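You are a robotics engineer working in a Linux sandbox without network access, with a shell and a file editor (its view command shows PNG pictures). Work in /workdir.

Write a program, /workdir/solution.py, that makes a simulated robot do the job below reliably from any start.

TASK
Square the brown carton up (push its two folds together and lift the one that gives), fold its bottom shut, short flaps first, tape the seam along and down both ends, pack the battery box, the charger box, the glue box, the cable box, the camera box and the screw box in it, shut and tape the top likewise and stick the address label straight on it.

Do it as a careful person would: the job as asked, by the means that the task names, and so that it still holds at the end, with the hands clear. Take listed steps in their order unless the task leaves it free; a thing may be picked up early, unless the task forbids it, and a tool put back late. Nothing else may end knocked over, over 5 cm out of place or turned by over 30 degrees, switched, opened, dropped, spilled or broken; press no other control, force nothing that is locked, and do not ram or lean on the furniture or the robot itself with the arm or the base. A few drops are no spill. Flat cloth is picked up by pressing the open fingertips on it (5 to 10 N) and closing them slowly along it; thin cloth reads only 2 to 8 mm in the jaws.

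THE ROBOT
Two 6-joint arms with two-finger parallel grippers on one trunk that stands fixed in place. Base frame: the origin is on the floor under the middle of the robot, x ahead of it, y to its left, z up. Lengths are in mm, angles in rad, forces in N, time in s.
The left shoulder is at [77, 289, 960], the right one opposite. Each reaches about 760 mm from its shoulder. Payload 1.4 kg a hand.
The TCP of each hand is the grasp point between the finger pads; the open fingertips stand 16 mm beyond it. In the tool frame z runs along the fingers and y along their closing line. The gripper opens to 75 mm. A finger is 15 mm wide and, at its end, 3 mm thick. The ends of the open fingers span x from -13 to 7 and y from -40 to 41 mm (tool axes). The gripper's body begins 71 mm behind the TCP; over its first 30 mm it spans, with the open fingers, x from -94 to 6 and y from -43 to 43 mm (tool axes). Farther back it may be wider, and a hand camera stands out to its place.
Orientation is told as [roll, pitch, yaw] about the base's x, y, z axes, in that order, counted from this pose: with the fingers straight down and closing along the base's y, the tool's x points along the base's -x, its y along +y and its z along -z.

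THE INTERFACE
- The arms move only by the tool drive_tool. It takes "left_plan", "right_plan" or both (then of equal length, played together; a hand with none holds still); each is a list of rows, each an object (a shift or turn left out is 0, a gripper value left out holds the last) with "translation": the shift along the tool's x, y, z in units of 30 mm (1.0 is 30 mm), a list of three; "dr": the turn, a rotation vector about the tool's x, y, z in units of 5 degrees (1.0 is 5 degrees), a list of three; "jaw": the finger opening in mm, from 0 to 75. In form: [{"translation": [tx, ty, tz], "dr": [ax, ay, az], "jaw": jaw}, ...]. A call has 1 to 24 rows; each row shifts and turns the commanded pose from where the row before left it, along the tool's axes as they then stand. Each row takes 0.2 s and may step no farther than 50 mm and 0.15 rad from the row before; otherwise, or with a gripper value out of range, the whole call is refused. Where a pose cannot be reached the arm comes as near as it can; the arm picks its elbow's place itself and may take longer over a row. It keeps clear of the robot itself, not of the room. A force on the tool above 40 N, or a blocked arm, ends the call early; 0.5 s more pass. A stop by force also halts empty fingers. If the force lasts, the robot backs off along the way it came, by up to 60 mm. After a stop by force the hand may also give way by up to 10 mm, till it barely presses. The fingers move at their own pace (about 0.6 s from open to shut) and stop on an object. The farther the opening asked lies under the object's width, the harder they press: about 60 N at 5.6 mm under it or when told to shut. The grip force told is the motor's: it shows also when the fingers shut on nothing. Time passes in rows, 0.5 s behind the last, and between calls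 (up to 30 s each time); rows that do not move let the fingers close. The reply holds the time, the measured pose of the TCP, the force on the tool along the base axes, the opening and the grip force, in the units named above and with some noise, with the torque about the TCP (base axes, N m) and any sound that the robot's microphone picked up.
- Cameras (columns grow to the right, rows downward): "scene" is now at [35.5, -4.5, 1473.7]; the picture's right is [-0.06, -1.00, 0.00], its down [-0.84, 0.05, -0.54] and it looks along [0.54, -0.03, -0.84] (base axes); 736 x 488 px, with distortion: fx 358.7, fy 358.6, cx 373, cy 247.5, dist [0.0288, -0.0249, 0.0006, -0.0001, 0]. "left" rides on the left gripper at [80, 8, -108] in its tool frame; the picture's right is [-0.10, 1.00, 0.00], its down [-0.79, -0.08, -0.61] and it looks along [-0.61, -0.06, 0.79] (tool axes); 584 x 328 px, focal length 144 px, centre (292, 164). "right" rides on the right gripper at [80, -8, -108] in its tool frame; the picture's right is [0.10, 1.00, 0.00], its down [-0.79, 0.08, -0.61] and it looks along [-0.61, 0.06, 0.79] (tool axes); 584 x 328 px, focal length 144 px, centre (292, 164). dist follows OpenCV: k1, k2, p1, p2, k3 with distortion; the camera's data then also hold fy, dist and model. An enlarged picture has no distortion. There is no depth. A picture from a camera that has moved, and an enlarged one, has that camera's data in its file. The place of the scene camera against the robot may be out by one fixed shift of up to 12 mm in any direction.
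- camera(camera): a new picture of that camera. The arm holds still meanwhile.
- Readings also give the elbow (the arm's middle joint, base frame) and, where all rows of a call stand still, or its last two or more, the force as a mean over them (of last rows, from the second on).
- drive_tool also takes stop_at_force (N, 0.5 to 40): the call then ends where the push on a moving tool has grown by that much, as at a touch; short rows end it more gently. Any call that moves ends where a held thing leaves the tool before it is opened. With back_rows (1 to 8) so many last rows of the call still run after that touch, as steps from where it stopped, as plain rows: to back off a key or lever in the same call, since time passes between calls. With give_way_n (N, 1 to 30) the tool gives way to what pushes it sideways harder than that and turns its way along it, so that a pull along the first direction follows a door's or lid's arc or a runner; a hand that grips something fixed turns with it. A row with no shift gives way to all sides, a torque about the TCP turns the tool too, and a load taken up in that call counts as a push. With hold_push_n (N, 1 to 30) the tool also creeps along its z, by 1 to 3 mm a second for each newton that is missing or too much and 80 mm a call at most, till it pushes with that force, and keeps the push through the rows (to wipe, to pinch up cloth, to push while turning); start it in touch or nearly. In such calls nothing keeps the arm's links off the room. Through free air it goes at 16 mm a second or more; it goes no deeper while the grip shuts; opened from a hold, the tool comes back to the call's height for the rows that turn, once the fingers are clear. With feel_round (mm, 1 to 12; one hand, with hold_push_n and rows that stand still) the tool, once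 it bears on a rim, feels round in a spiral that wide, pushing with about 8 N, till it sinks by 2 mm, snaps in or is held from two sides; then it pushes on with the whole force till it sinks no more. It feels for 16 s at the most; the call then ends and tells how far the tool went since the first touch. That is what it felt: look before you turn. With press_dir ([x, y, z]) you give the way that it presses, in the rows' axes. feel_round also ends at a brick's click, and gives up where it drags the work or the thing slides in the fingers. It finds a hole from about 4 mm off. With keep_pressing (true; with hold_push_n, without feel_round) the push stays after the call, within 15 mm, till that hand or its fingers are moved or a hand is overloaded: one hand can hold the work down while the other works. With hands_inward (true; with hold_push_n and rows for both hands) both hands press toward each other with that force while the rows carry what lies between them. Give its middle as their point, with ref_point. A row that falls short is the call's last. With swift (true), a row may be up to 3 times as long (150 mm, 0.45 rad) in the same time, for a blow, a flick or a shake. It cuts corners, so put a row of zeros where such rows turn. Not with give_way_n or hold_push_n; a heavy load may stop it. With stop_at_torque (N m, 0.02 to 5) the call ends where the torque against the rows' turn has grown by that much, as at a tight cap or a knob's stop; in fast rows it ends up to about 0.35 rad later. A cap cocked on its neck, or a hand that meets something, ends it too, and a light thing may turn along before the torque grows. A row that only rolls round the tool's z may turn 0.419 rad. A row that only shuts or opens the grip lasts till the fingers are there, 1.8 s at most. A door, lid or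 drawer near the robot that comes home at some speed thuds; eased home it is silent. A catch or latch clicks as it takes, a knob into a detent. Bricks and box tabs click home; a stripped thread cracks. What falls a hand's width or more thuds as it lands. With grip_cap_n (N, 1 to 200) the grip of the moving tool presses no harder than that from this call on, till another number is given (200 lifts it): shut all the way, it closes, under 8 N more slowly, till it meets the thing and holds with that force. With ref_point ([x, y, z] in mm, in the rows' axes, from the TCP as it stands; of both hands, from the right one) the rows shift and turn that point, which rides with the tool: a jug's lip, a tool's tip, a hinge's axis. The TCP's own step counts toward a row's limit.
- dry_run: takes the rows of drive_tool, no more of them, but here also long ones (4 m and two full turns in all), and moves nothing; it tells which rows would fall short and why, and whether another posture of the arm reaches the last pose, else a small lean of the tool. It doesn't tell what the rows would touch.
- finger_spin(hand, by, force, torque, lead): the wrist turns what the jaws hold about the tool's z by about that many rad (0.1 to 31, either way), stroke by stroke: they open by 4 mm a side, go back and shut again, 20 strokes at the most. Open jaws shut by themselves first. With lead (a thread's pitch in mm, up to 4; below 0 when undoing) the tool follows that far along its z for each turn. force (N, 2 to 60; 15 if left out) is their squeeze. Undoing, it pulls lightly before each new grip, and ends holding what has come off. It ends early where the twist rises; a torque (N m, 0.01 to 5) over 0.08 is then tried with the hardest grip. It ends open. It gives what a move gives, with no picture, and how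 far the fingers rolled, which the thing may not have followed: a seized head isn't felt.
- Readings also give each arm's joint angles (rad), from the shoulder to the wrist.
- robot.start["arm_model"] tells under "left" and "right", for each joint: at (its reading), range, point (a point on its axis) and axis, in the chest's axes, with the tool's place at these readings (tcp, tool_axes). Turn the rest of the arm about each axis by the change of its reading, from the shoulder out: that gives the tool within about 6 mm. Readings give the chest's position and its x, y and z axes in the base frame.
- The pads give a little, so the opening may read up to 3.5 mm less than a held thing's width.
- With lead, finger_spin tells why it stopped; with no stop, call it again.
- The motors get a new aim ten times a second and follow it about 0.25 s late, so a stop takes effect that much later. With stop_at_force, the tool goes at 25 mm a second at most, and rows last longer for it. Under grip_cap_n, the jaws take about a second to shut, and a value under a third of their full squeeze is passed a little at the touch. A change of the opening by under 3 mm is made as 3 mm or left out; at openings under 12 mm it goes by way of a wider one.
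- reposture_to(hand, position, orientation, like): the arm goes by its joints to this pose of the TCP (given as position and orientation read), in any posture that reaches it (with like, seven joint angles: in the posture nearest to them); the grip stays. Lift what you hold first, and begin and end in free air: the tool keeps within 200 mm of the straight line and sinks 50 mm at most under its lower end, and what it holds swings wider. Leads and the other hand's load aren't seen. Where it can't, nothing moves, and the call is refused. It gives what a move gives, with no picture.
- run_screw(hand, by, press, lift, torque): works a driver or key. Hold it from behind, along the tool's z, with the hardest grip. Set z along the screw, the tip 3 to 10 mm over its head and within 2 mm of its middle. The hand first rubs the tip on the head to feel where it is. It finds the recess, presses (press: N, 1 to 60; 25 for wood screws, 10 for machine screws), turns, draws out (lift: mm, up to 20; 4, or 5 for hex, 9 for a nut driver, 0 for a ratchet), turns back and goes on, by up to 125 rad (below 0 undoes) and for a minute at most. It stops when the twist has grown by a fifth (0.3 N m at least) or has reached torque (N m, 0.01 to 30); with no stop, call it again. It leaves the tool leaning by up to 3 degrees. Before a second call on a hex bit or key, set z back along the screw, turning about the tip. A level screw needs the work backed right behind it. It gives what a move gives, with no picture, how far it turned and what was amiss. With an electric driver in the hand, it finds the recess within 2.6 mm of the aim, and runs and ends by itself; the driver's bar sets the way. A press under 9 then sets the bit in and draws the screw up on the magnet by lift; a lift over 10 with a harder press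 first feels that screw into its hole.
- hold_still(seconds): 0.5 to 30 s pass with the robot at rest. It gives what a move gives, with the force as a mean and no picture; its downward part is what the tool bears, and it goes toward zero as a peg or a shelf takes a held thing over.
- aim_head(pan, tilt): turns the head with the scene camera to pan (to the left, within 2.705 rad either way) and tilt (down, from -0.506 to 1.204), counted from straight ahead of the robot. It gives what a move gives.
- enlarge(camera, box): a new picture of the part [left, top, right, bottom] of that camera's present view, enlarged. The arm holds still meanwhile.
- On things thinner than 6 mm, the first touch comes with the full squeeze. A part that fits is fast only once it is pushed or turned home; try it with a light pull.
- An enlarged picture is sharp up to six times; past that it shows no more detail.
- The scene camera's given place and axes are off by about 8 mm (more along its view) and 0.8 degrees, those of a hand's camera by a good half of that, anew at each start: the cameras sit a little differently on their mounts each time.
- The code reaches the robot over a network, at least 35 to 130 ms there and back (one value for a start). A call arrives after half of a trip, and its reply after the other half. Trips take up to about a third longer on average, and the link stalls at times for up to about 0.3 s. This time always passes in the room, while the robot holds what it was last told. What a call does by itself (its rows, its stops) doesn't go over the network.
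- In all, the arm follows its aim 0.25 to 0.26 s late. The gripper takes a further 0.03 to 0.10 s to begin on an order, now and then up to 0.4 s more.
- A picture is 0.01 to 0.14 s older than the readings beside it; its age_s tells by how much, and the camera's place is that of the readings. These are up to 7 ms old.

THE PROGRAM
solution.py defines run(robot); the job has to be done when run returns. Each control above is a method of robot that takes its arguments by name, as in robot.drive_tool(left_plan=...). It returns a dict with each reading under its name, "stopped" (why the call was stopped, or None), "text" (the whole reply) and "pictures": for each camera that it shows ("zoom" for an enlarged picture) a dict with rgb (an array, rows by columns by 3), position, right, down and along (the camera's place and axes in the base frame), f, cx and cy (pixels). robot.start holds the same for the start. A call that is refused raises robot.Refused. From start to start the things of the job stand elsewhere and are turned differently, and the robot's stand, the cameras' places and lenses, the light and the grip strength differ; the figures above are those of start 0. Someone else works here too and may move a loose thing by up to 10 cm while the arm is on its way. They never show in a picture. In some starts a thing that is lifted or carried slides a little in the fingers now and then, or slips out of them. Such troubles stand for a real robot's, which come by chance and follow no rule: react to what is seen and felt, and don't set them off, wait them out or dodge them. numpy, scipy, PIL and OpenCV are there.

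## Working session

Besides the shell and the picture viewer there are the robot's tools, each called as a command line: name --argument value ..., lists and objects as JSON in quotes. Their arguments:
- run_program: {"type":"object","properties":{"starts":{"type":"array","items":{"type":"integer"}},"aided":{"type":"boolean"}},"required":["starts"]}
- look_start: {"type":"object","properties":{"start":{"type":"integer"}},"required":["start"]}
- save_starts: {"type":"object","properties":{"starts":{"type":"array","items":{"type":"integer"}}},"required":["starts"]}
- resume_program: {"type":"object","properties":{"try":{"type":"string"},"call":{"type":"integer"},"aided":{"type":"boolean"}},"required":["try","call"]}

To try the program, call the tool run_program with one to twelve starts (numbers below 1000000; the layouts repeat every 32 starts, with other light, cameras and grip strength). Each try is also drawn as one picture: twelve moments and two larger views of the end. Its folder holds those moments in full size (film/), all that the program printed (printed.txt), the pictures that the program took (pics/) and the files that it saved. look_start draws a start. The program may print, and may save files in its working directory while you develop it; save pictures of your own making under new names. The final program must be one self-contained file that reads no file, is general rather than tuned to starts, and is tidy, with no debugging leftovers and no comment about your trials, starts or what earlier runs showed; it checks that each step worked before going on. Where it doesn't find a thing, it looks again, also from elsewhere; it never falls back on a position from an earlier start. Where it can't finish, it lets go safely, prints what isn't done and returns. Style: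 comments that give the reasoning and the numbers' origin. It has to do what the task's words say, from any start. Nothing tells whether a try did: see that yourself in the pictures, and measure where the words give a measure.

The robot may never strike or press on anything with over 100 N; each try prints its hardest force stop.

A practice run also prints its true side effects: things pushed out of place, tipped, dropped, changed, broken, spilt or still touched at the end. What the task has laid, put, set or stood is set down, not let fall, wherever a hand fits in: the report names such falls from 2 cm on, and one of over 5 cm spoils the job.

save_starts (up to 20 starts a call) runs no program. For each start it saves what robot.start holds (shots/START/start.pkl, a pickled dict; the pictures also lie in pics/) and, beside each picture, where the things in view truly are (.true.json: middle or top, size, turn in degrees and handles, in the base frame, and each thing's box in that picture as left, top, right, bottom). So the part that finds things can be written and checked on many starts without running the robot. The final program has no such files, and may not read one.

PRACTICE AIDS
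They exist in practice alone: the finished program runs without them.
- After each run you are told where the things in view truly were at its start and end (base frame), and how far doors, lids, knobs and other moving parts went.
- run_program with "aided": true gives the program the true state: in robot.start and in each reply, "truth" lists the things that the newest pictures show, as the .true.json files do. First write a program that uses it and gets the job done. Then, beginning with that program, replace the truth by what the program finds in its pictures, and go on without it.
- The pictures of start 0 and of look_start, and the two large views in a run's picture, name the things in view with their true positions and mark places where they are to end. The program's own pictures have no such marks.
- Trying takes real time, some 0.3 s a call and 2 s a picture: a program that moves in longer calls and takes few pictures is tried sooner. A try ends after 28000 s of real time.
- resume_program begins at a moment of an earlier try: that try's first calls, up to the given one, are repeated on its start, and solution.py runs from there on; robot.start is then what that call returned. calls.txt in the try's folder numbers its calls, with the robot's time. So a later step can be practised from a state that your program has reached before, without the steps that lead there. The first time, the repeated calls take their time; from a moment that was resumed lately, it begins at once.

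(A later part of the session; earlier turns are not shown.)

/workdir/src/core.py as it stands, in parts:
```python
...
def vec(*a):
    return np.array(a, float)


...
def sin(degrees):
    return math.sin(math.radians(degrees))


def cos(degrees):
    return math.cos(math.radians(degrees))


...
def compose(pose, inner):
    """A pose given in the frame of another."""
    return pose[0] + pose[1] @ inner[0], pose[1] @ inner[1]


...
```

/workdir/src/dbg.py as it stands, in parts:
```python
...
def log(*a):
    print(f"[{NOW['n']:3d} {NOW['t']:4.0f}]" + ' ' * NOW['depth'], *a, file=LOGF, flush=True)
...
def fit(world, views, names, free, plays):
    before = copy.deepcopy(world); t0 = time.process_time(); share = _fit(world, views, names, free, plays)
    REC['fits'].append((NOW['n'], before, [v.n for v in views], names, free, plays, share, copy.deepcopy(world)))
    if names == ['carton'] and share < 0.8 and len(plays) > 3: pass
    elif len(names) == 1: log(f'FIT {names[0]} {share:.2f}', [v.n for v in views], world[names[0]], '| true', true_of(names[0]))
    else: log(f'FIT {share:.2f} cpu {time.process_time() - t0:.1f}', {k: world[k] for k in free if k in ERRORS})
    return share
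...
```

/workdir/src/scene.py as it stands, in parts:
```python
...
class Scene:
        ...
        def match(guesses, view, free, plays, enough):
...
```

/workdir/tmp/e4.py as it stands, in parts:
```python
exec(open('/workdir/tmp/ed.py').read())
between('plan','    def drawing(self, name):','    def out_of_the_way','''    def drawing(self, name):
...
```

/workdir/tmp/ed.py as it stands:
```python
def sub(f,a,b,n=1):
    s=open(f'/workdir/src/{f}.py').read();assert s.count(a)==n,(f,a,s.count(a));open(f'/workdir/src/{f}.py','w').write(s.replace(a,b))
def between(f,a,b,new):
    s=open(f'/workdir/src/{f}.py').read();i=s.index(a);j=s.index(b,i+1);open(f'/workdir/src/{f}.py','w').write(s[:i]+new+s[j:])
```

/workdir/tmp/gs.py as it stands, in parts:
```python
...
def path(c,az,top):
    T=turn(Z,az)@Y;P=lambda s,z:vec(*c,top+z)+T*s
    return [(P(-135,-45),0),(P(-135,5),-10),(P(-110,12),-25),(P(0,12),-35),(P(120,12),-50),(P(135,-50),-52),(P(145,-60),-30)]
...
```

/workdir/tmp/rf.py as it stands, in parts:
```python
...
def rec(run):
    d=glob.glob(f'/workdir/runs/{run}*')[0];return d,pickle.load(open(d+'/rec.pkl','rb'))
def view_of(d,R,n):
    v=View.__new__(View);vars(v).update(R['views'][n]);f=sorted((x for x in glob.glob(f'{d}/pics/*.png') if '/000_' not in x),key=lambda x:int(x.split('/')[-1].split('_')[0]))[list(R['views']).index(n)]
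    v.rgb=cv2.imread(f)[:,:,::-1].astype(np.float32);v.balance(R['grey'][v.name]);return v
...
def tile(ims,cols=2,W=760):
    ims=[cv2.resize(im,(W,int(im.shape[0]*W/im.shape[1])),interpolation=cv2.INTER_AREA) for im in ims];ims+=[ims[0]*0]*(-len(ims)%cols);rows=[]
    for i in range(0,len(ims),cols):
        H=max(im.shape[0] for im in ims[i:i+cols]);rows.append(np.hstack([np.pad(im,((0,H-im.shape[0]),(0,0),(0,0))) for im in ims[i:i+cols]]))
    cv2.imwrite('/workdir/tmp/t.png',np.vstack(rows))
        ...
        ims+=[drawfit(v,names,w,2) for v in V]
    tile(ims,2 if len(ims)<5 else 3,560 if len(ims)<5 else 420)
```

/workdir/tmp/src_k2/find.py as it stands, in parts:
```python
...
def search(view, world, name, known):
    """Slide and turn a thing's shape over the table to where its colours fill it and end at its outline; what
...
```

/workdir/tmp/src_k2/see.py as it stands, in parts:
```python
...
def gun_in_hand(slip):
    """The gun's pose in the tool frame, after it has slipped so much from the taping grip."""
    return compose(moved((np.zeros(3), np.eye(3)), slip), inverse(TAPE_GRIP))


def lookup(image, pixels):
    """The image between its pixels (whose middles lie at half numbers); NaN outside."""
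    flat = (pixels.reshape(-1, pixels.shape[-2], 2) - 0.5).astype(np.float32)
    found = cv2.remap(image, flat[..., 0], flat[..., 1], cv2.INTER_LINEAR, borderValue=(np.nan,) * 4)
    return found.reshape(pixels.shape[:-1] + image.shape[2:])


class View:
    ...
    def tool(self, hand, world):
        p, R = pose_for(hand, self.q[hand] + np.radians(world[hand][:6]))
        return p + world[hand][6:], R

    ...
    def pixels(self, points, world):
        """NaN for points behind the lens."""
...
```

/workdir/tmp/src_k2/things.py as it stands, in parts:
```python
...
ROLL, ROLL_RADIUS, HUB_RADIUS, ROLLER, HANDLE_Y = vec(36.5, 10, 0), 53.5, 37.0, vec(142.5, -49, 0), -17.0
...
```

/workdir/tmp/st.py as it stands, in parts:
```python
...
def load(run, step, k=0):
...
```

```bash
cd /workdir; grep 'FIT slip' runs/102_start15/log.txt | cut -c1-120; OMP_NUM_THREADS=1 python3 -W ignore tmp/rf.py 102_start15:86 102_start15:408 102_start15:$(grep 'FIT slip' runs/102_start15/log.txt | tail -1 | sed 's/^\[ *\([0-9]*\).*/\1/')
```

```text
[344  619]    FIT slip 0.45 [343, 344] [  4.8  -0.2 -10.3  -0.9   1.   -1.4] | true [609.0, -311.0, 974.0] 131.0 tilt 91
[365  650]    FIT slip 0.58 [364, 365] [  4.8  -0.6 -14.6  -1.   -1.1   1.7] | true [605.0, -303.0, 976.0] 133.0 tilt 91
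102_start15:86 ['gun'] 0.71 was 0.71 [array([ 574.7, -600.3,    3.3])]
102_start15:408 ['gun'] 0.49 was 0.49 [array([ 387.5, -694.3,   20.5])]
102_start15:365 ['slip'] 0.56 was 0.58 [array([  4.8,  -0.5, -14.7,  -1. ,  -1.1,   1.8])]
```

View /workdir/tmp/t.png

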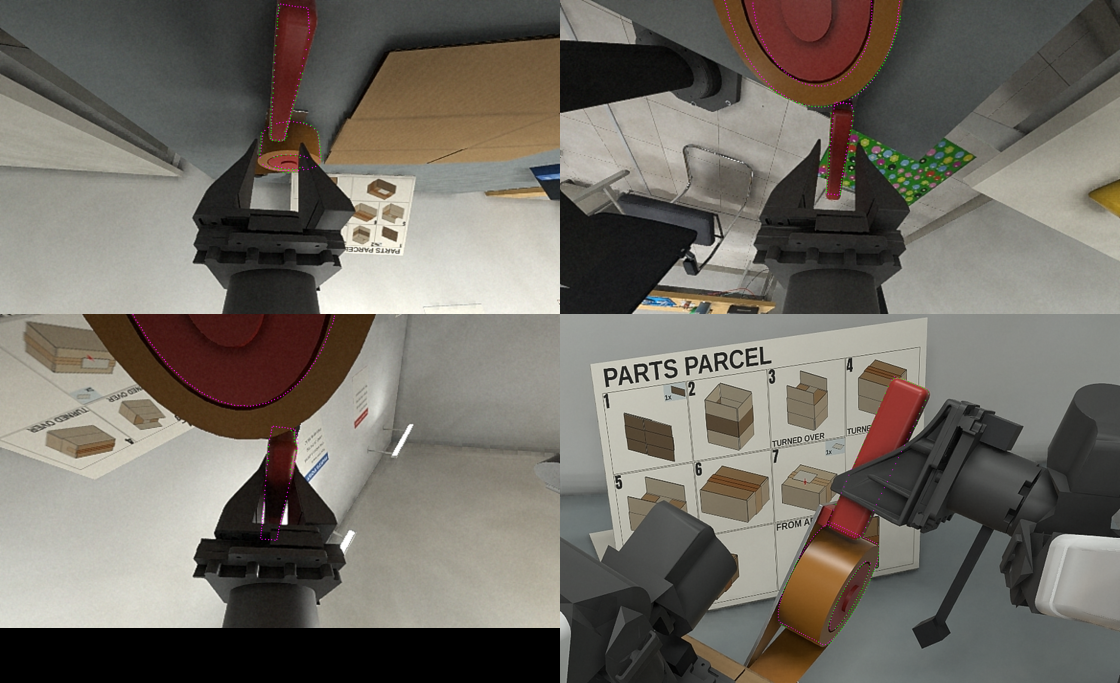

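```bash
cd /workdir; cat src/see.py; grep -n 'gun\|slip\|hub\|"red"\|"tape"' src/things.py
```

```text
# ---------------------------------------------------------------- seeing

# Share of red and of blue in each material, after dividing by the table's grey; that takes out the
# camera's colour cast and the light. The white things are told by their brightness instead.
TINTS = {"card": (0.29, -0.29), "battery": (-0.19, -0.08), "glue": (0.03, 0.23), "cable": (-0.33, 0.39),
         "camera": (0.68, -0.37), "screw": (0.43, -0.58), "red": (0.72, -0.39), "tape": (0.5, -0.46)}

# How large the unknown errors may be (mm, degrees). The scene camera: shift and turn. An arm: the zeros
# of its joints and a shift. A hand's camera: shift and turn on its mount.
ERRORS = {"scene": vec(12, 12, 12, 0.8, 0.8, 0.8),
          **{hand: vec(0.4, 0.4, 0.7, 2.5, 1.3, 2, 10, 4, 3) for hand in HANDS},
          **{hand + " camera": vec(3, 3, 7, 0.3, 0.3, 0.3) for hand in HANDS}}


def moved(pose, error):
    """A pose shifted and turned along its own axes."""
    return pose[0] + pose[1] @ error[:3], pose[1] @ from_rotvec(np.radians(error[3:]))


def gun_in_hand(slip):
    """The gun's pose in the tool frame, after it has slipped so much from the taping grip."""
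    return compose(moved((np.zeros(3), np.eye(3)), slip), inverse(TAPE_GRIP))


def lookup(image, pixels):
    """The image between its pixels (whose middles lie at half numbers); NaN outside."""
    flat = (pixels.reshape(-1, pixels.shape[-2], 2) - 0.5).astype(np.float32)
    found = cv2.remap(image, flat[..., 0], flat[..., 1], cv2.INTER_LINEAR, borderValue=(np.nan,) * 4)
    return found.reshape(pixels.shape[:-1] + image.shape[2:])


class View:
    """One picture, and where things fall in it. world holds the states of things and the errors."""

    def __init__(self, picture, camera, reading):
        self.name, self.rgb = camera, picture["rgb"].astype(np.float32)
        self.pose = np.array(picture["position"]), np.column_stack([picture[k] for k in ("right", "down", "along")])
        self.focal, self.centre = vec(picture["f"], picture.get("fy", picture["f"])), vec(picture["cx"], picture["cy"])
        self.dist = picture.get("dist", np.zeros(5))
        self.q = {hand: read_joints(reading, hand) for hand in HANDS}
        if camera in HANDS:
            p, R = read_pose(reading, camera)
            self.mount = R.T @ (self.pose[0] - p), R.T @ self.pose[1]

    def camera(self, world):
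        if self.name not in HANDS:
            return moved(self.pose, world["scene"])
        return moved(compose(self.tool(self.name, world), self.mount), world[self.name + " camera"])

    def tool(self, hand, world):
        p, R = pose_for(hand, self.q[hand] + np.radians(world[hand][:6]))
        return p + world[hand][6:], R

    def shape(self, name, world):
        if name == "fingers":
            return finger_shape(self.tool(self.name, world))
        if name == "slip":
            return gun_shape(compose(self.tool("right", world), gun_in_hand(world["slip"])))
        return shape_of(name, *world[name])

    def pixels(self, points, world):
        """NaN for points behind the lens."""
        p, axes = self.camera(world)
        seen = (points - p) @ axes
        flat = seen[..., :2] / np.where(seen[..., 2:] > 15, seen[..., 2:], np.nan)
        k1, k2, p1, p2, k3 = self.dist
        r2 = np.minimum((flat ** 2).sum(-1, keepdims=True), 2.0)
        skew = 2 * (flat @ vec(p2, p1))[..., None] * flat + r2 * vec(p2, p1)
        return (flat * (1 + r2 * (k1 + r2 * (k2 + r2 * k3))) + skew) * self.focal + self.centre

    def table_grey(self, world):
        """The commonest colour among the nearly neutral ones where the table must be."""
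        spots = np.array([[(x, y, TABLE) for x in range(360, 700, 8)] for y in range(-560, 320, 8)])
        colours = lookup(self.rgb, np.nan_to_num(self.pixels(spots, world), nan=-9)).reshape(-1, 3)
        colours = colours[np.ptp(colours, axis=1) < 0.25 * colours.mean(1)]
        grey = np.median(colours, axis=0)
        return np.median(colours[np.abs(colours / grey - 1).max(1) < 0.3], axis=0)

    def balance(self, grey):
        relative = cv2.GaussianBlur(self.rgb, (0, 0), 0.6) / grey.astype(np.float32)
        self.light = relative.mean(2)
        self.tint = (relative[..., ::2] - self.light[..., None]) / (self.light[..., None] + 0.02)
        self.matches = {}

    def hide(self, balls, world):
        """Leave out what these balls cover."""
        p, axes = self.camera(world)
        radii = (balls[:, 3] + 8) * self.focal[0] / ((balls[:, :3] - p) @ axes[:, 2])
        cover = np.zeros(self.light.shape, np.uint8)
        for middle, radius in zip(self.pixels(balls[:, :3], world), radii):
            if np.all(np.abs(middle) < 5000):
                cv2.circle(cover, tuple(map(int, middle)), int(radius), 1, -1)
        self.light[cover > 0] = self.tint[cover > 0] = np.nan

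    def match(self, material):
        """1 where the picture has that material's colour, 0 on the table; NaN on the black gripper."""
        if material not in self.matches:
            if material == "red":
                # Red and blue together are short of green: that tells the gun's hub from its orange roll.
                like = np.clip((self.tint.sum(2) - 0.07) / 0.2, 0, 1) * (self.tint[..., 0] > 0.2)
                like[self.light < 0.27] = np.nan
            elif material in TINTS:
                tint = np.float32(TINTS[material])
                like = np.clip(1 - np.linalg.norm(self.tint - tint, axis=2) / np.linalg.norm(tint), 0, 0.8) / 0.8
                like[self.light < 0.27] = np.nan
            elif material == "black":
                like = np.clip((0.85 - self.light) / 0.5, 0, 1)
            else:
                # White is about 1.6 times as bright as what lies round it, in a shadow too.
                like = np.log(np.clip(self.light, 0.5, 2)) / math.log(1.6)
            self.matches[material] = like.astype(np.float32)
        return self.matches[material]

    def likeliest(self, material):
        """Its match, but only where no material of a truly different colour fits better."""
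        if material == "white":
            return np.clip((self.light - 1.1) / 0.45, 0, 1) * (np.linalg.norm(self.tint, axis=2) < 0.2)
        off = {other: np.linalg.norm(self.tint - np.float32(tint), axis=2) for other, tint in TINTS.items()}
        return np.nan_to_num(self.match(material)) * (off[material] < np.min(list(off.values()), axis=0) + 0.04)

    def outline(self, shape, world):
        """Points on the silhouette of a shape made of convex parts: their weights on the shape's corners,
        their pixels, the outward normals and the part that each belongs to."""
        corners = self.pixels(np.vstack([points for _, points in shape]), world)
        cover, rows, first = np.zeros(self.rgb.shape[:2], np.uint8), [], 0
        materials = [material for material, _ in shape]
        for part, (material, points) in enumerate(shape):
            own = corners[first:first + len(points)]
            if np.all(np.abs(own) < 5000):
                hull = first + cv2.convexHull(own.astype(np.float32), returnPoints=False)[:, 0]
                cv2.fillConvexPoly(cover, np.round((corners[hull] - 0.5) * 16).astype(np.int32), 1 + materials.index(material), shift=4)
                for a, b in zip(hull, np.roll(hull, -1)):
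                    step = corners[b] - corners[a]
                    count = min(int(np.linalg.norm(step) / 3), 24)
                    rows += [(a, b, (k + 0.5) / count, *unit(vec(step[1], -step[0])), part) for k in range(count)]
            first += len(points)
        rows = np.array(rows).reshape(-1, 6)
        mix = np.eye(first)[rows[:, 0].astype(int)] * (1 - rows[:, 2:3]) + np.eye(first)[rows[:, 1].astype(int)] * rows[:, 2:3]
        at, normal = self.pixels(mix @ np.vstack([points for _, points in shape]), world), rows[:, 3:5]
        part = rows[:, 5].astype(int)
        outside = lookup(cover.astype(np.float32), (at + 2.5 * normal)[None])[0] if len(rows) else np.zeros(0)
        free = np.abs(outside - [1 + materials.index(materials[k]) for k in part]) > 0.9
        return mix[free], at[free], normal[free], part[free]

    def contrast(self, shape, part, at, normal):
        """How much more like its part's material the picture is just inside each point than just outside."""
        found = np.full(at.shape[:-1], np.nan, np.float32)
        for material in {material for material, _ in shape}:
            own = np.array([shape[k][0] == material for k in part], bool)
            if own.any():
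                image, here, across = self.match(material), at[:, own], normal[own]
                found[:, own] = sum(lookup(image, here - d * across) - lookup(image, here + d * across) for d in (0.7, 1.8)) / 2
        return found

    def edges(self, shape, world, play):
        """Where the silhouette truly is: shifted as a whole by up to play mm, then point by point across.
        Gives the corner weights, normals and pixels of the points found, and how many could be expected."""
        mix, at, normal, part = self.outline(shape, world)
        if len(at) < 8:
            return mix[:0], normal[:0], at[:0], len(at)
        p, axes = self.camera(world)
        reach_px = min(play * self.focal[0] / max((shape[0][1].mean(0) - p) @ axes[:, 2], 60), 90)
        if reach_px > 4:
            steps = np.linspace(-reach_px, reach_px, 2 * int(reach_px / 2) + 1)
            shifts, few = np.array(list(itertools.product(steps, steps))), slice(None, None, 1 + len(at) // 120)
            score = np.nan_to_num(self.contrast(shape, part[few], at[few] + shifts[:, None], normal[few])).mean(1)
            at = at + shifts[np.argmax(score * (1 - 0.15 * np.linalg.norm(shifts, axis=1) / reach_px))]
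        across = np.arange(-1, 1.01, 1 / 12) * np.clip(reach_px / 2, 3, 12)
        strength = self.contrast(shape, part, at + across[:, None, None] * normal, normal)
        lit, strength = np.isfinite(strength[len(across) // 2]), np.nan_to_num(strength)
        best = strength.argmax(0)
        peak = np.maximum(strength - 0.6 * strength.max(0), 0) * (np.abs(across[:, None] - across[best]) < 2.5)
        good = (strength.max(0) > 0.3) & (best > 0) & (best < len(across) - 1)
        offset = (across @ peak)[good] / peak.sum(0)[good]
        return mix[good], normal[good], at[good] + offset[:, None] * normal[good], max(np.sum(lit | good), len(at) / 3)


def fit(world, views, names, free, plays):
    """Adjust the free entries of world, each within about the given spreads, till the named shapes' silhouettes
    lie on the pictures' edges; once for each of the narrowing plays. Gives the share of the outline in view that
    was found."""
    spread = np.concatenate([np.pad(free[key], (0, len(world[key]) - len(free[key]))) for key in free])
    expected = np.concatenate([world[key] * (key not in ERRORS) for key in free])
    state = np.concatenate([world[key] for key in free])
    cuts, loose = np.cumsum([len(world[key]) for key in free])[:-1], np.flatnonzero(spread)

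    def shapes(view, world):
        return [view.shape(name, world) for name in names if name != "fingers" or view.name in HANDS]

    def misses(state):
        trial = {**world, **dict(zip(free, np.split(state, cuts)))}
        corners = [np.vstack([points for _, points in sum(shapes(view, trial), [])]) for view in views]
        return np.concatenate([((view.pixels(mix @ own, trial) - at) * normal).sum(1)
                               for view, own, (mix, normal, at) in zip(views, corners, targets)])

    for play in plays:
        found = [[view.edges(shape, world, play) for shape in shapes(view, world)] for view in views]
        targets = [(block_diag(*[f[0] for f in row]), *(np.vstack([f[k] for f in row]) for k in (1, 2))) for row in found]
        if sum(len(at) for _, _, at in targets) < 8:
            return 0.0
        for _ in range(3):
            miss = np.nan_to_num(misses(state), nan=99.0)
            slopes = np.nan_to_num([(misses(state + np.eye(len(state))[k] * 0.01) - miss) * 100 * spread[k] for k in loose]).T
            # Neighbouring points err together, so each counts as if it were 3 px unsure; outliers fade out.
            weight = 1 / (1 + (miss / max(0.7, 2 * np.median(np.abs(miss)))) ** 2) / 3 ** 2
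            slopes = np.where(miss[:, None] == 99.0, 0, slopes)
            pull = slopes.T @ (weight * miss) + (state - expected)[loose] / spread[loose]
            state[loose] -= spread[loose] * np.linalg.solve(slopes.T @ (weight[:, None] * slopes) + np.eye(len(loose)), pull)
        world.update(zip(free, np.split(state.copy(), cuts)))
    return float(np.sum(np.abs(miss) < 2) / sum(f[3] for row in found for f in row))
20:# The tape gun, seen from above with the handle toward -x, from the middle of its bounding box.
23:# Where the fingers hold it, in its own frame. Only with the camera toward the gun's head does the arm reach the whole seam.
65:def gun_shape(pose):
67:    roll, hub = np.vstack([ROLL + ROLL_RADIUS * ring + z * Z for z in (-24.5, 24.5)]), ROLL + HUB_RADIUS * ring + 24.5 * Z
69:    return list(zip(("tape", "red", "red"), placed([roll, hub, handle], pose)))
104:    if name == "gun":
105:        return gun_shape(on_table(state, GUN_HEIGHT))
```

```bash
cd /workdir; sed -n 15,30p src/things.py; sed -n 62,70p src/things.py; cat > tmp/c2.py <<'E'
__name__='x'
exec(open('/workdir/tmp/rf.py').read())
np.set_printoptions(precision=2,suppress=True,linewidth=200)
seen=set()
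for d in sorted(glob.glob('/workdir/runs/09[0-9]_*')+glob.glob('/workdir/runs/10[0-9]_*'),reverse=True):
    s=d.split('start')[1]
    if s in seen or not os.path.exists(d+'/rec.pkl'): continue
    R=pickle.load(open(d+'/rec.pkl','rb'))
    fs=[f for f in R['fits'] if f[3]==['slip']]
    if not fs: continue
    seen.add(s)
    f=fs[0]; w=f[7]
    try: v=view_of(d,R,f[2][0])
    except Exception as e: continue
    pose=compose(v.tool('right',w),gun_in_hand(w['slip']))
    out=[]
    for r in (HUB_RADIUS-7,HUB_RADIUS+5):
        pts=np.array([pose[0]+pose[1]@(ROLL+r*vec(cos(a),sin(a),0)+24.5*Z) for a in range(0,360,10)])
        px=v.pixels(pts,w)[None]
        out.append(np.r_[np.nanmedian(lookup(v.light,px)),np.nanmedian(lookup(v.tint,px)[0],axis=0)])
    print(d[14:],'%.2f'%f[6],w['slip'][:3],'hub',out[0],'tape',out[1], R['grey']['right'].round())
E
OMP_NUM_THREADS=1 python3 -W ignore tmp/c2.py 2>&1 | tail -30
```

```text
WALLS, TIPPED = 3, 12
CARTON_WEIGHT, BOX_WEIGHT = 1.5, 0.8
BOARD, BOARD_LEAN = (420.0, 297.0), 25.0
# The label juts 22 mm from its feeder. The fingertips take the first 12, and it stays straight for 26 beyond them.
LABEL, LABEL_HEIGHT, LABEL_GRIP, LABEL_STIFF = (114.0, 76.0), 815.0, -45.0, 26.0
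# The tape gun, seen from above with the handle toward -x, from the middle of its bounding box.
ROLL, ROLL_RADIUS, HUB_RADIUS, ROLLER, HANDLE_Y = vec(36.5, 10, 0), 53.5, 37.0, vec(142.5, -49, 0), -17.0
GUN_HEIGHT, GUN_WEIGHT, GUN_BALANCE = TABLE + 29, 4.4, vec(20, 0, 0)
# Where the fingers hold it, in its own frame. Only with the camera toward the gun's head does the arm reach the whole seam.
CARRY_POINT = vec(-70, HANDLE_Y, 0)
TAPE_GRIP = vec(-55, HANDLE_Y, 0), leaning(0, 0, 0, 180)


def block(low, high):
    return np.asarray(low, float) + CORNERS * np.subtract(high, low)

    return [("white", p) for p in placed([block((0, -half, 0), (3, half, BOARD[1]))], (foot, K @ turn(Y, BOARD_LEAN)))]


def gun_shape(pose):
    ring = np.array([(cos(a), sin(a), 0) for a in range(0, 360, 12)])
    roll, hub = np.vstack([ROLL + ROLL_RADIUS * ring + z * Z for z in (-24.5, 24.5)]), ROLL + HUB_RADIUS * ring + 24.5 * Z
    handle = block((-150, HANDLE_Y - 9.6, -16), (-22, HANDLE_Y + 9.6, 13.5))
    return list(zip(("tape", "red", "red"), placed([roll, hub, handle], pose)))

Traceback (most recent call last):
  File "/workdir/tmp/c2.py", line 7, in <module>
    if s in seen or not os.path.exists(d+'/rec.pkl'): continue
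                        ^^
NameError: name 'os' is not defined. Did you mean: 'cos'? Or did you forget to import 'os'?
```

```bash
cd /workdir; sed -i "1a import os" tmp/c2.py; OMP_NUM_THREADS=1 python3 -W ignore tmp/c2.py 2>&1 | tail -30
```

```text
102_start31 0.75 [ 0.27 -0.28 -3.23] hub [ 0.42  0.79 -0.44] tape [ 0.48  0.53 -0.51] [109. 110. 107.]
102_start30 0.79 [-2.02 -0.41  0.96] hub [ 0.49  0.81 -0.45] tape [ 0.57  0.54 -0.52] [91. 93. 91.]
102_start28 0.60 [ 0.55  0.02 -2.94] hub [ 0.32  0.71 -0.38] tape [ 0.36  0.48 -0.46] [193. 205. 219.]
102_start27 0.74 [-2.15 -0.44  1.32] hub [ 0.47  0.73 -0.4 ] tape [ 0.54  0.49 -0.47] [122. 133. 138.]
102_start15 0.45 [  4.85  -0.21 -10.33] hub [ 0.32  0.79 -0.44] tape [ 0.37  0.53 -0.51] [113. 118. 116.]
102_start14 0.72 [ 1.94 -0.37 -8.49] hub [ 0.35  0.76 -0.41] tape [ 0.4   0.51 -0.5 ] [134. 143. 150.]
102_start10 0.68 [  4.15  -0.17 -10.7 ] hub [ 0.39  0.76 -0.41] tape [ 0.45  0.51 -0.5 ] [123. 136. 149.]
102_start0 0.75 [-0.52  0.02  1.51] hub [ 0.37  0.75 -0.41] tape [ 0.42  0.52 -0.5 ] [138. 141. 141.]
098_start29 0.51 [-0.61 -0.17 -1.96] hub [ 0.51  0.74 -0.41] tape [ 0.58  0.5  -0.49] [134. 134. 130.]
098_start24 0.51 [ 1.56 -0.45 -0.77] hub [ 0.36  0.72 -0.39] tape [ 0.41  0.49 -0.47] [139. 150. 154.]
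098_start20 0.72 [ 0.05 -0.55 -5.58] hub [ 0.4   0.82 -0.44] tape [ 0.46  0.54 -0.52] [120. 127. 135.]
098_start18 0.64 [ 1.41  0.01 -5.3 ] hub [ 0.34  0.79 -0.43] tape [ 0.39  0.53 -0.51] [122. 130. 126.]
098_start17 0.80 [-2.3  -0.77  1.12] hub [ 0.37  0.78 -0.44] tape [ 0.41  0.53 -0.51] [128. 127. 122.]
098_start16 0.85 [-2.23 -0.85 -1.83] hub [ 0.39  0.76 -0.41] tape [ 0.44  0.51 -0.49] [107. 110. 110.]
094_start23 0.63 [-1.1   0.03  3.38] hub [ 0.41  0.75 -0.41] tape [ 0.47  0.5  -0.48] [132. 136. 130.]
094_start22 0.75 [ 0.44 -0.52 -2.19] hub [ 0.36  0.77 -0.43] tape [ 0.41  0.52 -0.5 ] [119. 126. 124.]
094_start21 0.60 [-0.32 -0.65 -1.76] hub [ 0.47  0.71 -0.39] tape [ 0.53  0.48 -0.47] [133. 149. 152.]
094_start2 0.81 [ 0.2  -0.12 -1.88] hub [ 0.39  0.79 -0.43] tape [ 0.44  0.52 -0.5 ] [106. 106. 106.]
```

```bash
cd /workdir; cat > tmp/c3.py <<'E'
import glob,re,numpy as np
for d in sorted(glob.glob('runs/098_*')+glob.glob('runs/102_*')+glob.glob('runs/094_*')):
    L=open(d+'/log.txt').read().split('\n'); out=[]; cur=None
    for l in L:
        m=re.search(r'FIT slip ([\d.]+) \[.*?\] \[(.*?)\]',l)
        if m: cur=[float(m.group(1)),[float(x) for x in m.group(2).split()],[]]; out.append(cur)
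        m=re.search(r'roller \[\s*(-?\d+)\s+(-?\d+)\s+(-?\d+)\]',l)
        if m and cur and abs(int(m.group(2)))<100 and int(m.group(3))<20: cur[2].append(int(m.group(1)))
    print(d[5:], ' '.join(f"({s:.2f} z{p[2]:.0f} ry{p[4]:.0f} as{np.median(a):.0f})" for s,p,a in out if a))
E
python3 tmp/c3.py; cat > tmp/c4.py <<'E'
__name__='x'
exec(open('/workdir/tmp/rf.py').read())
ims=[]
for run in ('102_start15','098_start29','102_start30'):
    d,R=rec(run); f=[f for f in R['fits'] if f[3]==['slip']][0]; v=view_of(d,R,f[2][0])
    a=v.rgb[:130,130:400,::-1]*1.8; b=np.nan_to_num(v.match('red'),nan=0.4)[:130,130:400,None]*np.ones(3)*255
    ims+=[cv2.resize(np.clip(x,0,255).astype(np.uint8),None,fx=2.5,fy=2.5,interpolation=cv2.INTER_NEAREST) for x in (a,b)]
tile(ims,2,675)
E
OMP_NUM_THREADS=1 python3 -W ignore tmp/c4.py
```

```text
094_start16 (0.87 z-4 ry-1 as2)
094_start17 (0.86 z-0 ry-4 as-1)
094_start18 (0.62 z-6 ry-1 as1)
094_start2 (0.81 z-2 ry-1 as3)
094_start20 (0.57 z-2 ry0 as0)
094_start21 (0.60 z-2 ry-1 as-2)
094_start22 (0.75 z-2 ry-1 as-0)
094_start23 (0.63 z3 ry-1 as-1)
098_start16 (0.85 z-2 ry-1 as2)
098_start17 (0.80 z1 ry-1 as1)
098_start18 (0.64 z-5 ry-1 as-1)
098_start20 (0.72 z-6 ry-0 as0)
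098_start24 (0.51 z-1 ry-5 as7)
098_start27 
098_start28 (0.78 z-0 ry-0 as2) (0.80 z-0 ry-0 as2)
098_start29 (0.51 z-2 ry-1 as2)
102_start0 (0.75 z2 ry-1 as1)
102_start10 (0.68 z-11 ry-2 as-4)
102_start14 (0.72 z-8 ry-1 as0)
102_start15 
102_start27 (0.74 z1 ry-1 as-2)
102_start28 (0.60 z-3 ry-0 as-3)
102_start30 (0.79 z1 ry-1 as0)
102_start31 (0.75 z-3 ry-0 as4)
```

View /workdir/tmp/t.png

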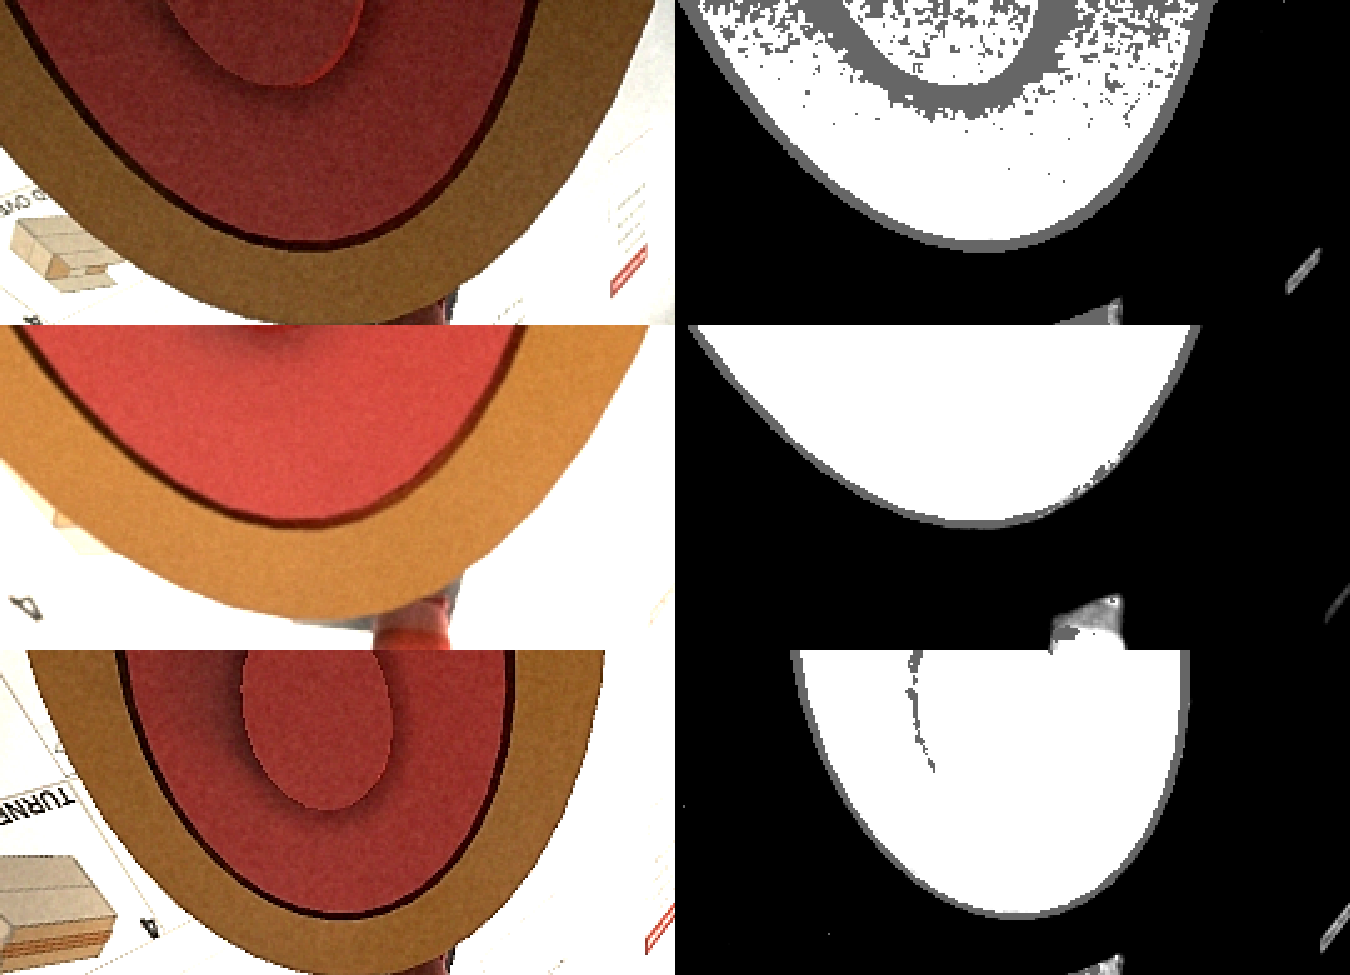

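```bash
cd /workdir; cp -r src tmp/src_ctx17; cat > tmp/e1.py <<'E'
exec(open('/workdir/tmp/ed.py').read())
sub('see','''                like = np.clip((self.tint.sum(2) - 0.07) / 0.2, 0, 1) * (self.tint[..., 0] > 0.2)
                like[self.light < 0.27] = np.nan
''','''                like = np.clip((self.tint.sum(2) - 0.07) / 0.2, 0, 1) * (self.tint[..., 0] > 0.2)
                like[(self.light < 0.27) & (self.tint[..., 0] < 0.3)] = np.nan
''')
E
python3 tmp/e1.py; cat > tmp/c5.py <<'E'
__name__='x'
exec(open('/workdir/tmp/rf.py').read())
import os,re
np.set_printoptions(precision=1,suppress=True,linewidth=200)
for a in sys.argv[2:]: exec(a)
for d in sorted(glob.glob('/workdir/runs/098_*')+glob.glob('/workdir/runs/102_*')):
    R=pickle.load(open(d+'/rec.pkl','rb')); done=set(); s=''
    for n,w,vs,names,free,plays,share,after in R['fits']:
        if names!=[sys.argv[1]] or n in done: continue
        done.add(n); k=names[0]
        V=[view_of(d,R,i) for i in vs]
        if k=='gun' and V[0].name!='right': continue
        sh=fit(w,V,names,free,plays)
        s+=f' | {share:.2f}>{sh:.2f} {(w[k]-after[k])[:5]}' if k=='gun' else f' | {share:.2f}>{sh:.2f} {after[k]}>{w[k]}'
        if k=='slip' and len(done)>0 or len(done)>3: break
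    print(d[14:],s)
E
OMP_NUM_THREADS=1 python3 -W ignore tmp/c5.py slip
```

```text
098_start16  | 0.85>0.88 [-2.2 -0.8 -1.8 -0.2 -1.1  0.5]>[-2.9 -1.1 -1.7 -0.1 -1.   0.9]
098_start17  | 0.80>0.80 [-2.3 -0.8  1.1  0.4 -0.6  1. ]>[-2.3 -0.5  1.   0.4 -0.6  0.9]
098_start18  | 0.64>0.69 [ 1.4  0.  -5.3  0.6 -1.1  0.4]>[ 1.2  0.5 -5.4  0.5 -1.1  0.1]
098_start20  | 0.72>0.74 [ 0.  -0.5 -5.6  0.2 -0.5  0.8]>[-0.3 -0.1 -5.7  0.2 -0.5  0.7]
098_start24  | 0.51>0.54 [ 1.6 -0.5 -0.8 -0.7 -4.6  0.5]>[ 1.1 -0.7 -0.9 -0.6 -4.6  0.8]
098_start27 
098_start28  | 0.81>0.83 [ 2.5 -0.9 -0.7 -0.1 -0.8  0.3]>[ 2.2 -0.9 -0.7 -0.  -0.8  0.4]
098_start29  | 0.51>0.64 [-0.6 -0.2 -2.  -0.3 -1.   0.3]>[ 1.3 -0.3 -1.9 -0.2 -1.   0.5]
102_start0  | 0.75>0.76 [-0.5  0.   1.5  0.5 -0.9  0.2]>[-0.7  0.6  1.3  0.8 -0.9 -0.1]
102_start10  | 0.68>0.72 [  4.1  -0.2 -10.7  -0.2  -1.9   0.6]>[  3.6   0.1 -10.8  -0.1  -1.9   0.6]
102_start14  | 0.72>0.75 [ 1.9 -0.4 -8.5 -0.1 -1.1  0.3]>[ 1.7 -0.2 -8.6 -0.1 -1.1  0.2]
102_start15  | 0.45>0.61 [  4.8  -0.2 -10.3  -0.9   1.   -1.4]>[  4.2  -0.1 -11.   -0.9   1.1   0.5]
102_start27  | 0.74>0.77 [-2.2 -0.4  1.3  0.  -0.9  0.5]>[-2.4 -0.3  1.3  0.1 -0.9  0.5]
102_start28  | 0.60>0.67 [ 0.5  0.  -2.9  1.4 -0.2  0.4]>[ 0.2 -0.  -2.9  1.2 -0.2  0.4]
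102_start30  | 0.79>0.82 [-2.  -0.4  1.  -0.4 -1.3  0.4]>[-2.1 -0.3  0.9 -0.3 -1.2  0.3]
102_start31  | 0.75>0.77 [ 0.3 -0.3 -3.2 -0.3 -0.3  0.6]>[ 0.  -0.1 -3.3 -0.1 -0.3  0.5]
```

```bash
cd /workdir; A=""; for r in 098_start24 102_start15 102_start10; do A="$A $r:$(grep 'FIT slip' runs/$r/log.txt | head -1 | sed 's/^\[ *\([0-9]*\).*/\1/')"; done; sed -i 's/tile(ims,2 if len(ims)<5 else 3,560 if len(ims)<5 else 420)/tile(ims,2,640)/' tmp/rf.py; OMP_NUM_THREADS=1 python3 -W ignore tmp/rf.py $A
```

```text
098_start24:313 ['slip'] 0.54 was 0.51 [array([ 1.1, -0.7, -0.9, -0.6, -4.6,  0.8])]
102_start15:344 ['slip'] 0.61 was 0.45 [array([  4.2,  -0.1, -11. ,  -0.9,   1.1,   0.5])]
102_start10:301 ['slip'] 0.72 was 0.68 [array([  3.6,   0.1, -10.8,  -0.1,  -1.9,   0.6])]
```

View /workdir/tmp/t.png

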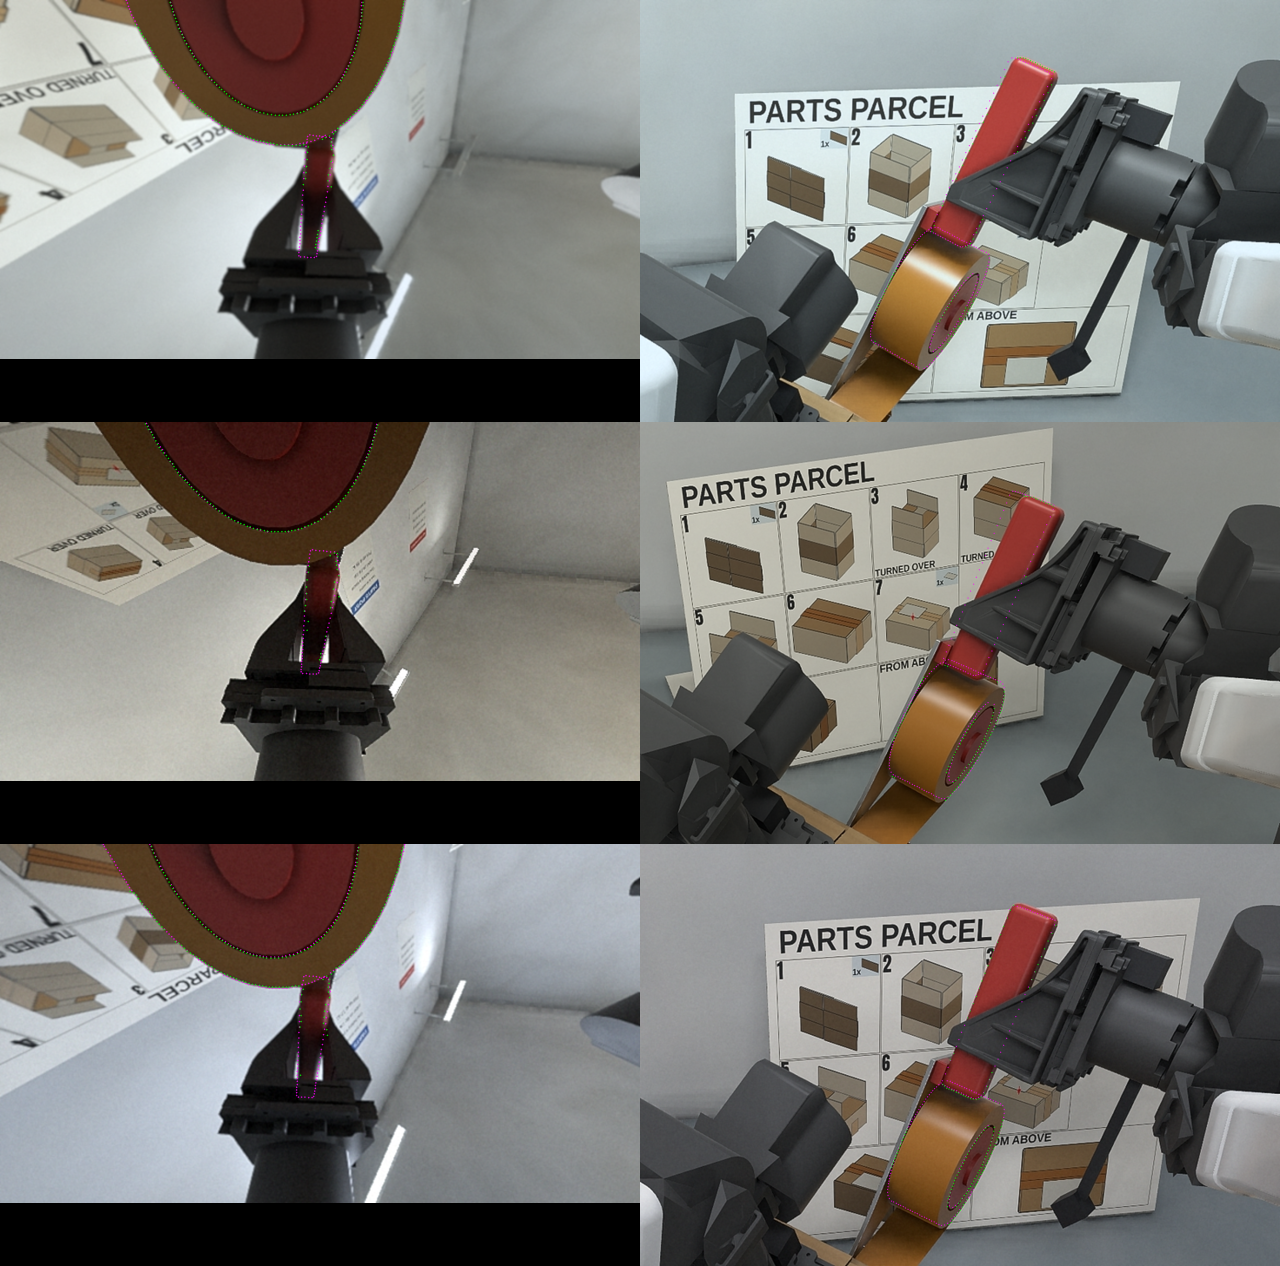

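```bash
cd /workdir; cat > tmp/e1.py <<'E'
exec(open('/workdir/tmp/ed.py').read())
sub('see','''            own = corners[first:first + len(points)]
            if np.all(np.abs(own) < 5000):
                hull = first + cv2.convexHull(own.astype(np.float32), returnPoints=False)[:, 0]
''','''            # A few corners may lie beside or behind the lens.
            own = first + np.flatnonzero(np.all(np.abs(corners[first:first + len(points)]) < 5000, axis=1))
            if len(own) > 0.88 * len(points):
                hull = own[cv2.convexHull(corners[own].astype(np.float32), returnPoints=False)[:, 0]]
''')
E
python3 tmp/e1.py; OMP_NUM_THREADS=1 python3 -W ignore tmp/c5.py slip | grep 'start15\|start10' & OMP_NUM_THREADS=1 python3 -W ignore tmp/c5.py gun | sed 's/  */ /g' | cut -c1-170; wait; grep -h -B2 -A1 ' w[0-9]* *$' runs/102_start15/log.txt | head -0; python3 - <<'E'
import glob,re,numpy as np
box=[];gun=[]
for d in sorted(glob.glob('/workdir/runs/09[4-9]_*')+glob.glob('/workdir/runs/102_*')):
    L=open(d+'/log.txt').read().split('\n')
    for i,l in enumerate(L):
        if '> put' in l:
            for a,b in zip(L[i+1:i+16],L[i+2:i+17]):
                m,n=re.search(r'lag\[.*?(-?\d+)\] P.* w(\d+)',a),re.search(r'lag\[.*?(-?\d+)\] P.* w(\d+)',b)
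                if m and n and int(n.group(2))>int(m.group(2))+8:
                    (gun if 'right' in l else box).append(int(m.group(1)));break
print(sorted(box));print(sorted(gun))
E
```

```text
102_start10  | 0.68>0.72 [  4.1  -0.2 -10.7  -0.2  -1.9   0.6]>[  3.6   0.1 -10.8  -0.1  -1.9   0.6]
102_start15  | 0.45>0.68 [  4.8  -0.2 -10.3  -0.9   1.   -1.4]>[ 4.3 -0.  -9.4 -0.4  1.7  0.2]
098_start16 | 0.77>0.77 [ 0.4 -0.1 0. ] | 0.65>0.66 [-0. 0.2 -0.1]
098_start17 | 0.99>0.99 [-0. -0. -0.] | 0.95>0.95 [0. 0. 0.]
098_start18 | 0.88>0.89 [0.1 0.1 0. ] | 0.74>0.74 [1.9 0.7 0.3]
098_start20 | 0.78>0.75 [0.7 0.1 0.1] | 0.79>0.67 [ 1.5 1.2 -0. ]
098_start24 | 0.82>0.81 [0.8 0.4 0. ] | 0.62>0.63 [ 0.5 -0.2 -0.1]
098_start27 
098_start28 | 0.81>0.84 [ 1.8 0.1 -0.1] | 0.80>0.78 [-0.4 0.1 0.1]
098_start29 | 0.82>0.81 [0. 0.2 0.1] | 0.64>0.64 [0. 0. 0.]
102_start0 | 0.90>0.90 [0.2 0.4 0.2] | 0.77>0.78 [-0.1 0.2 0.1]
102_start10 | 0.77>0.68 [0.4 0.2 0.1] | 0.49>0.47 [0.4 0.3 0.1]
102_start14 | 0.72>0.73 [-0. 0.2 0.1] | 0.39>0.55 [ 2.7 -2.3 -2.1]
102_start15 | 0.70>0.69 [1.2 0.3 0.1] | 0.71>0.70 [0.6 0.1 0. ]
102_start27 | 0.83>0.83 [ 0.1 -0. 0. ] | 0.80>0.82 [0.2 0.1 0. ]
102_start28 | 0.83>0.81 [2.1 0.2 0. ] | 0.79>0.78 [ 2.6 0.8 -0.1]
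102_start30 | 0.82>0.80 [0.2 0.1 0. ] | 0.76>0.75 [-0. 0.3 0.1]
102_start31 | 0.81>0.83 [-0.1 0.4 0.2] | 0.80>0.81 [-0.1 0.4 0.1]
[-17, -13, -12, -9, -7, -7, -6, -6, -6, -6, -6, -5, -5, -5, -4, -4, -4, -4, -4, -4, -4, -4, -4, -4, -3, -3, -3, -3, -3, -3, -3, -3, -3, -3, -2, -2, -2, -2, -2, -2, -2, -2, -2, -2, -2, -2, -2, -2, -2, -2, -2, -2, -2, -2, -2, -2, -2, -2, -2, -2, -2, -2, -2, -1, -1, -1, -1, -1, -1, -1, -1, -1, -1, -1, -1, -1, -1, -1, -1, -1, -1, -1, 0, 0, 0, 0, 0, 0, 0, 0, 0, 0, 0, 0, 0, 0, 0, 0, 0, 0, 0, 0, 0, 0, 0, 0, 0, 0, 1, 1, 1, 1, 1, 1, 1, 1, 1, 1, 2, 2]
[-21, -19, -18, -13, -13, -12, -11, -11, -11, -10, -9, -9, -8, -7, -7, -7, -7, -7, -6, -6, -6, -6, -6, -6, -6, -6, -6, -6, -6, -6, -5, -5, -5, -5, -5, -5, -5, -5, -5, -5, -5, -5, -5, -4, -4, -4, -4, -4, -4, -4, -4, -4, -4, -4, -4, -4, -4, -4, -4, -4, -4, -4, -3, -3, -3, -3, -3, -3, -3, -3, -3, -3, -3, -3, -3, -3, -3, -3, -3, -3, -3, -2, -2, -2, -2, -2, -2, -2, -2, -2, -2, -2, -2, -2, -2, -2, -2, -2, -2, -2, -2, -2, -2, -2, -1, -1, -1, -1, -1, -1, -1, -1, -1, -1, -1, -1, -1, 0, 0, 0, 0, 0, 0, 0, 0, 0, 0, 0, 0, 0, 0, 0, 0, 0, 0, 1, 1, 1, 1, 1, 1, 1, 1, 2, 4, 5, 5, 6, 6, 7, 7]
```

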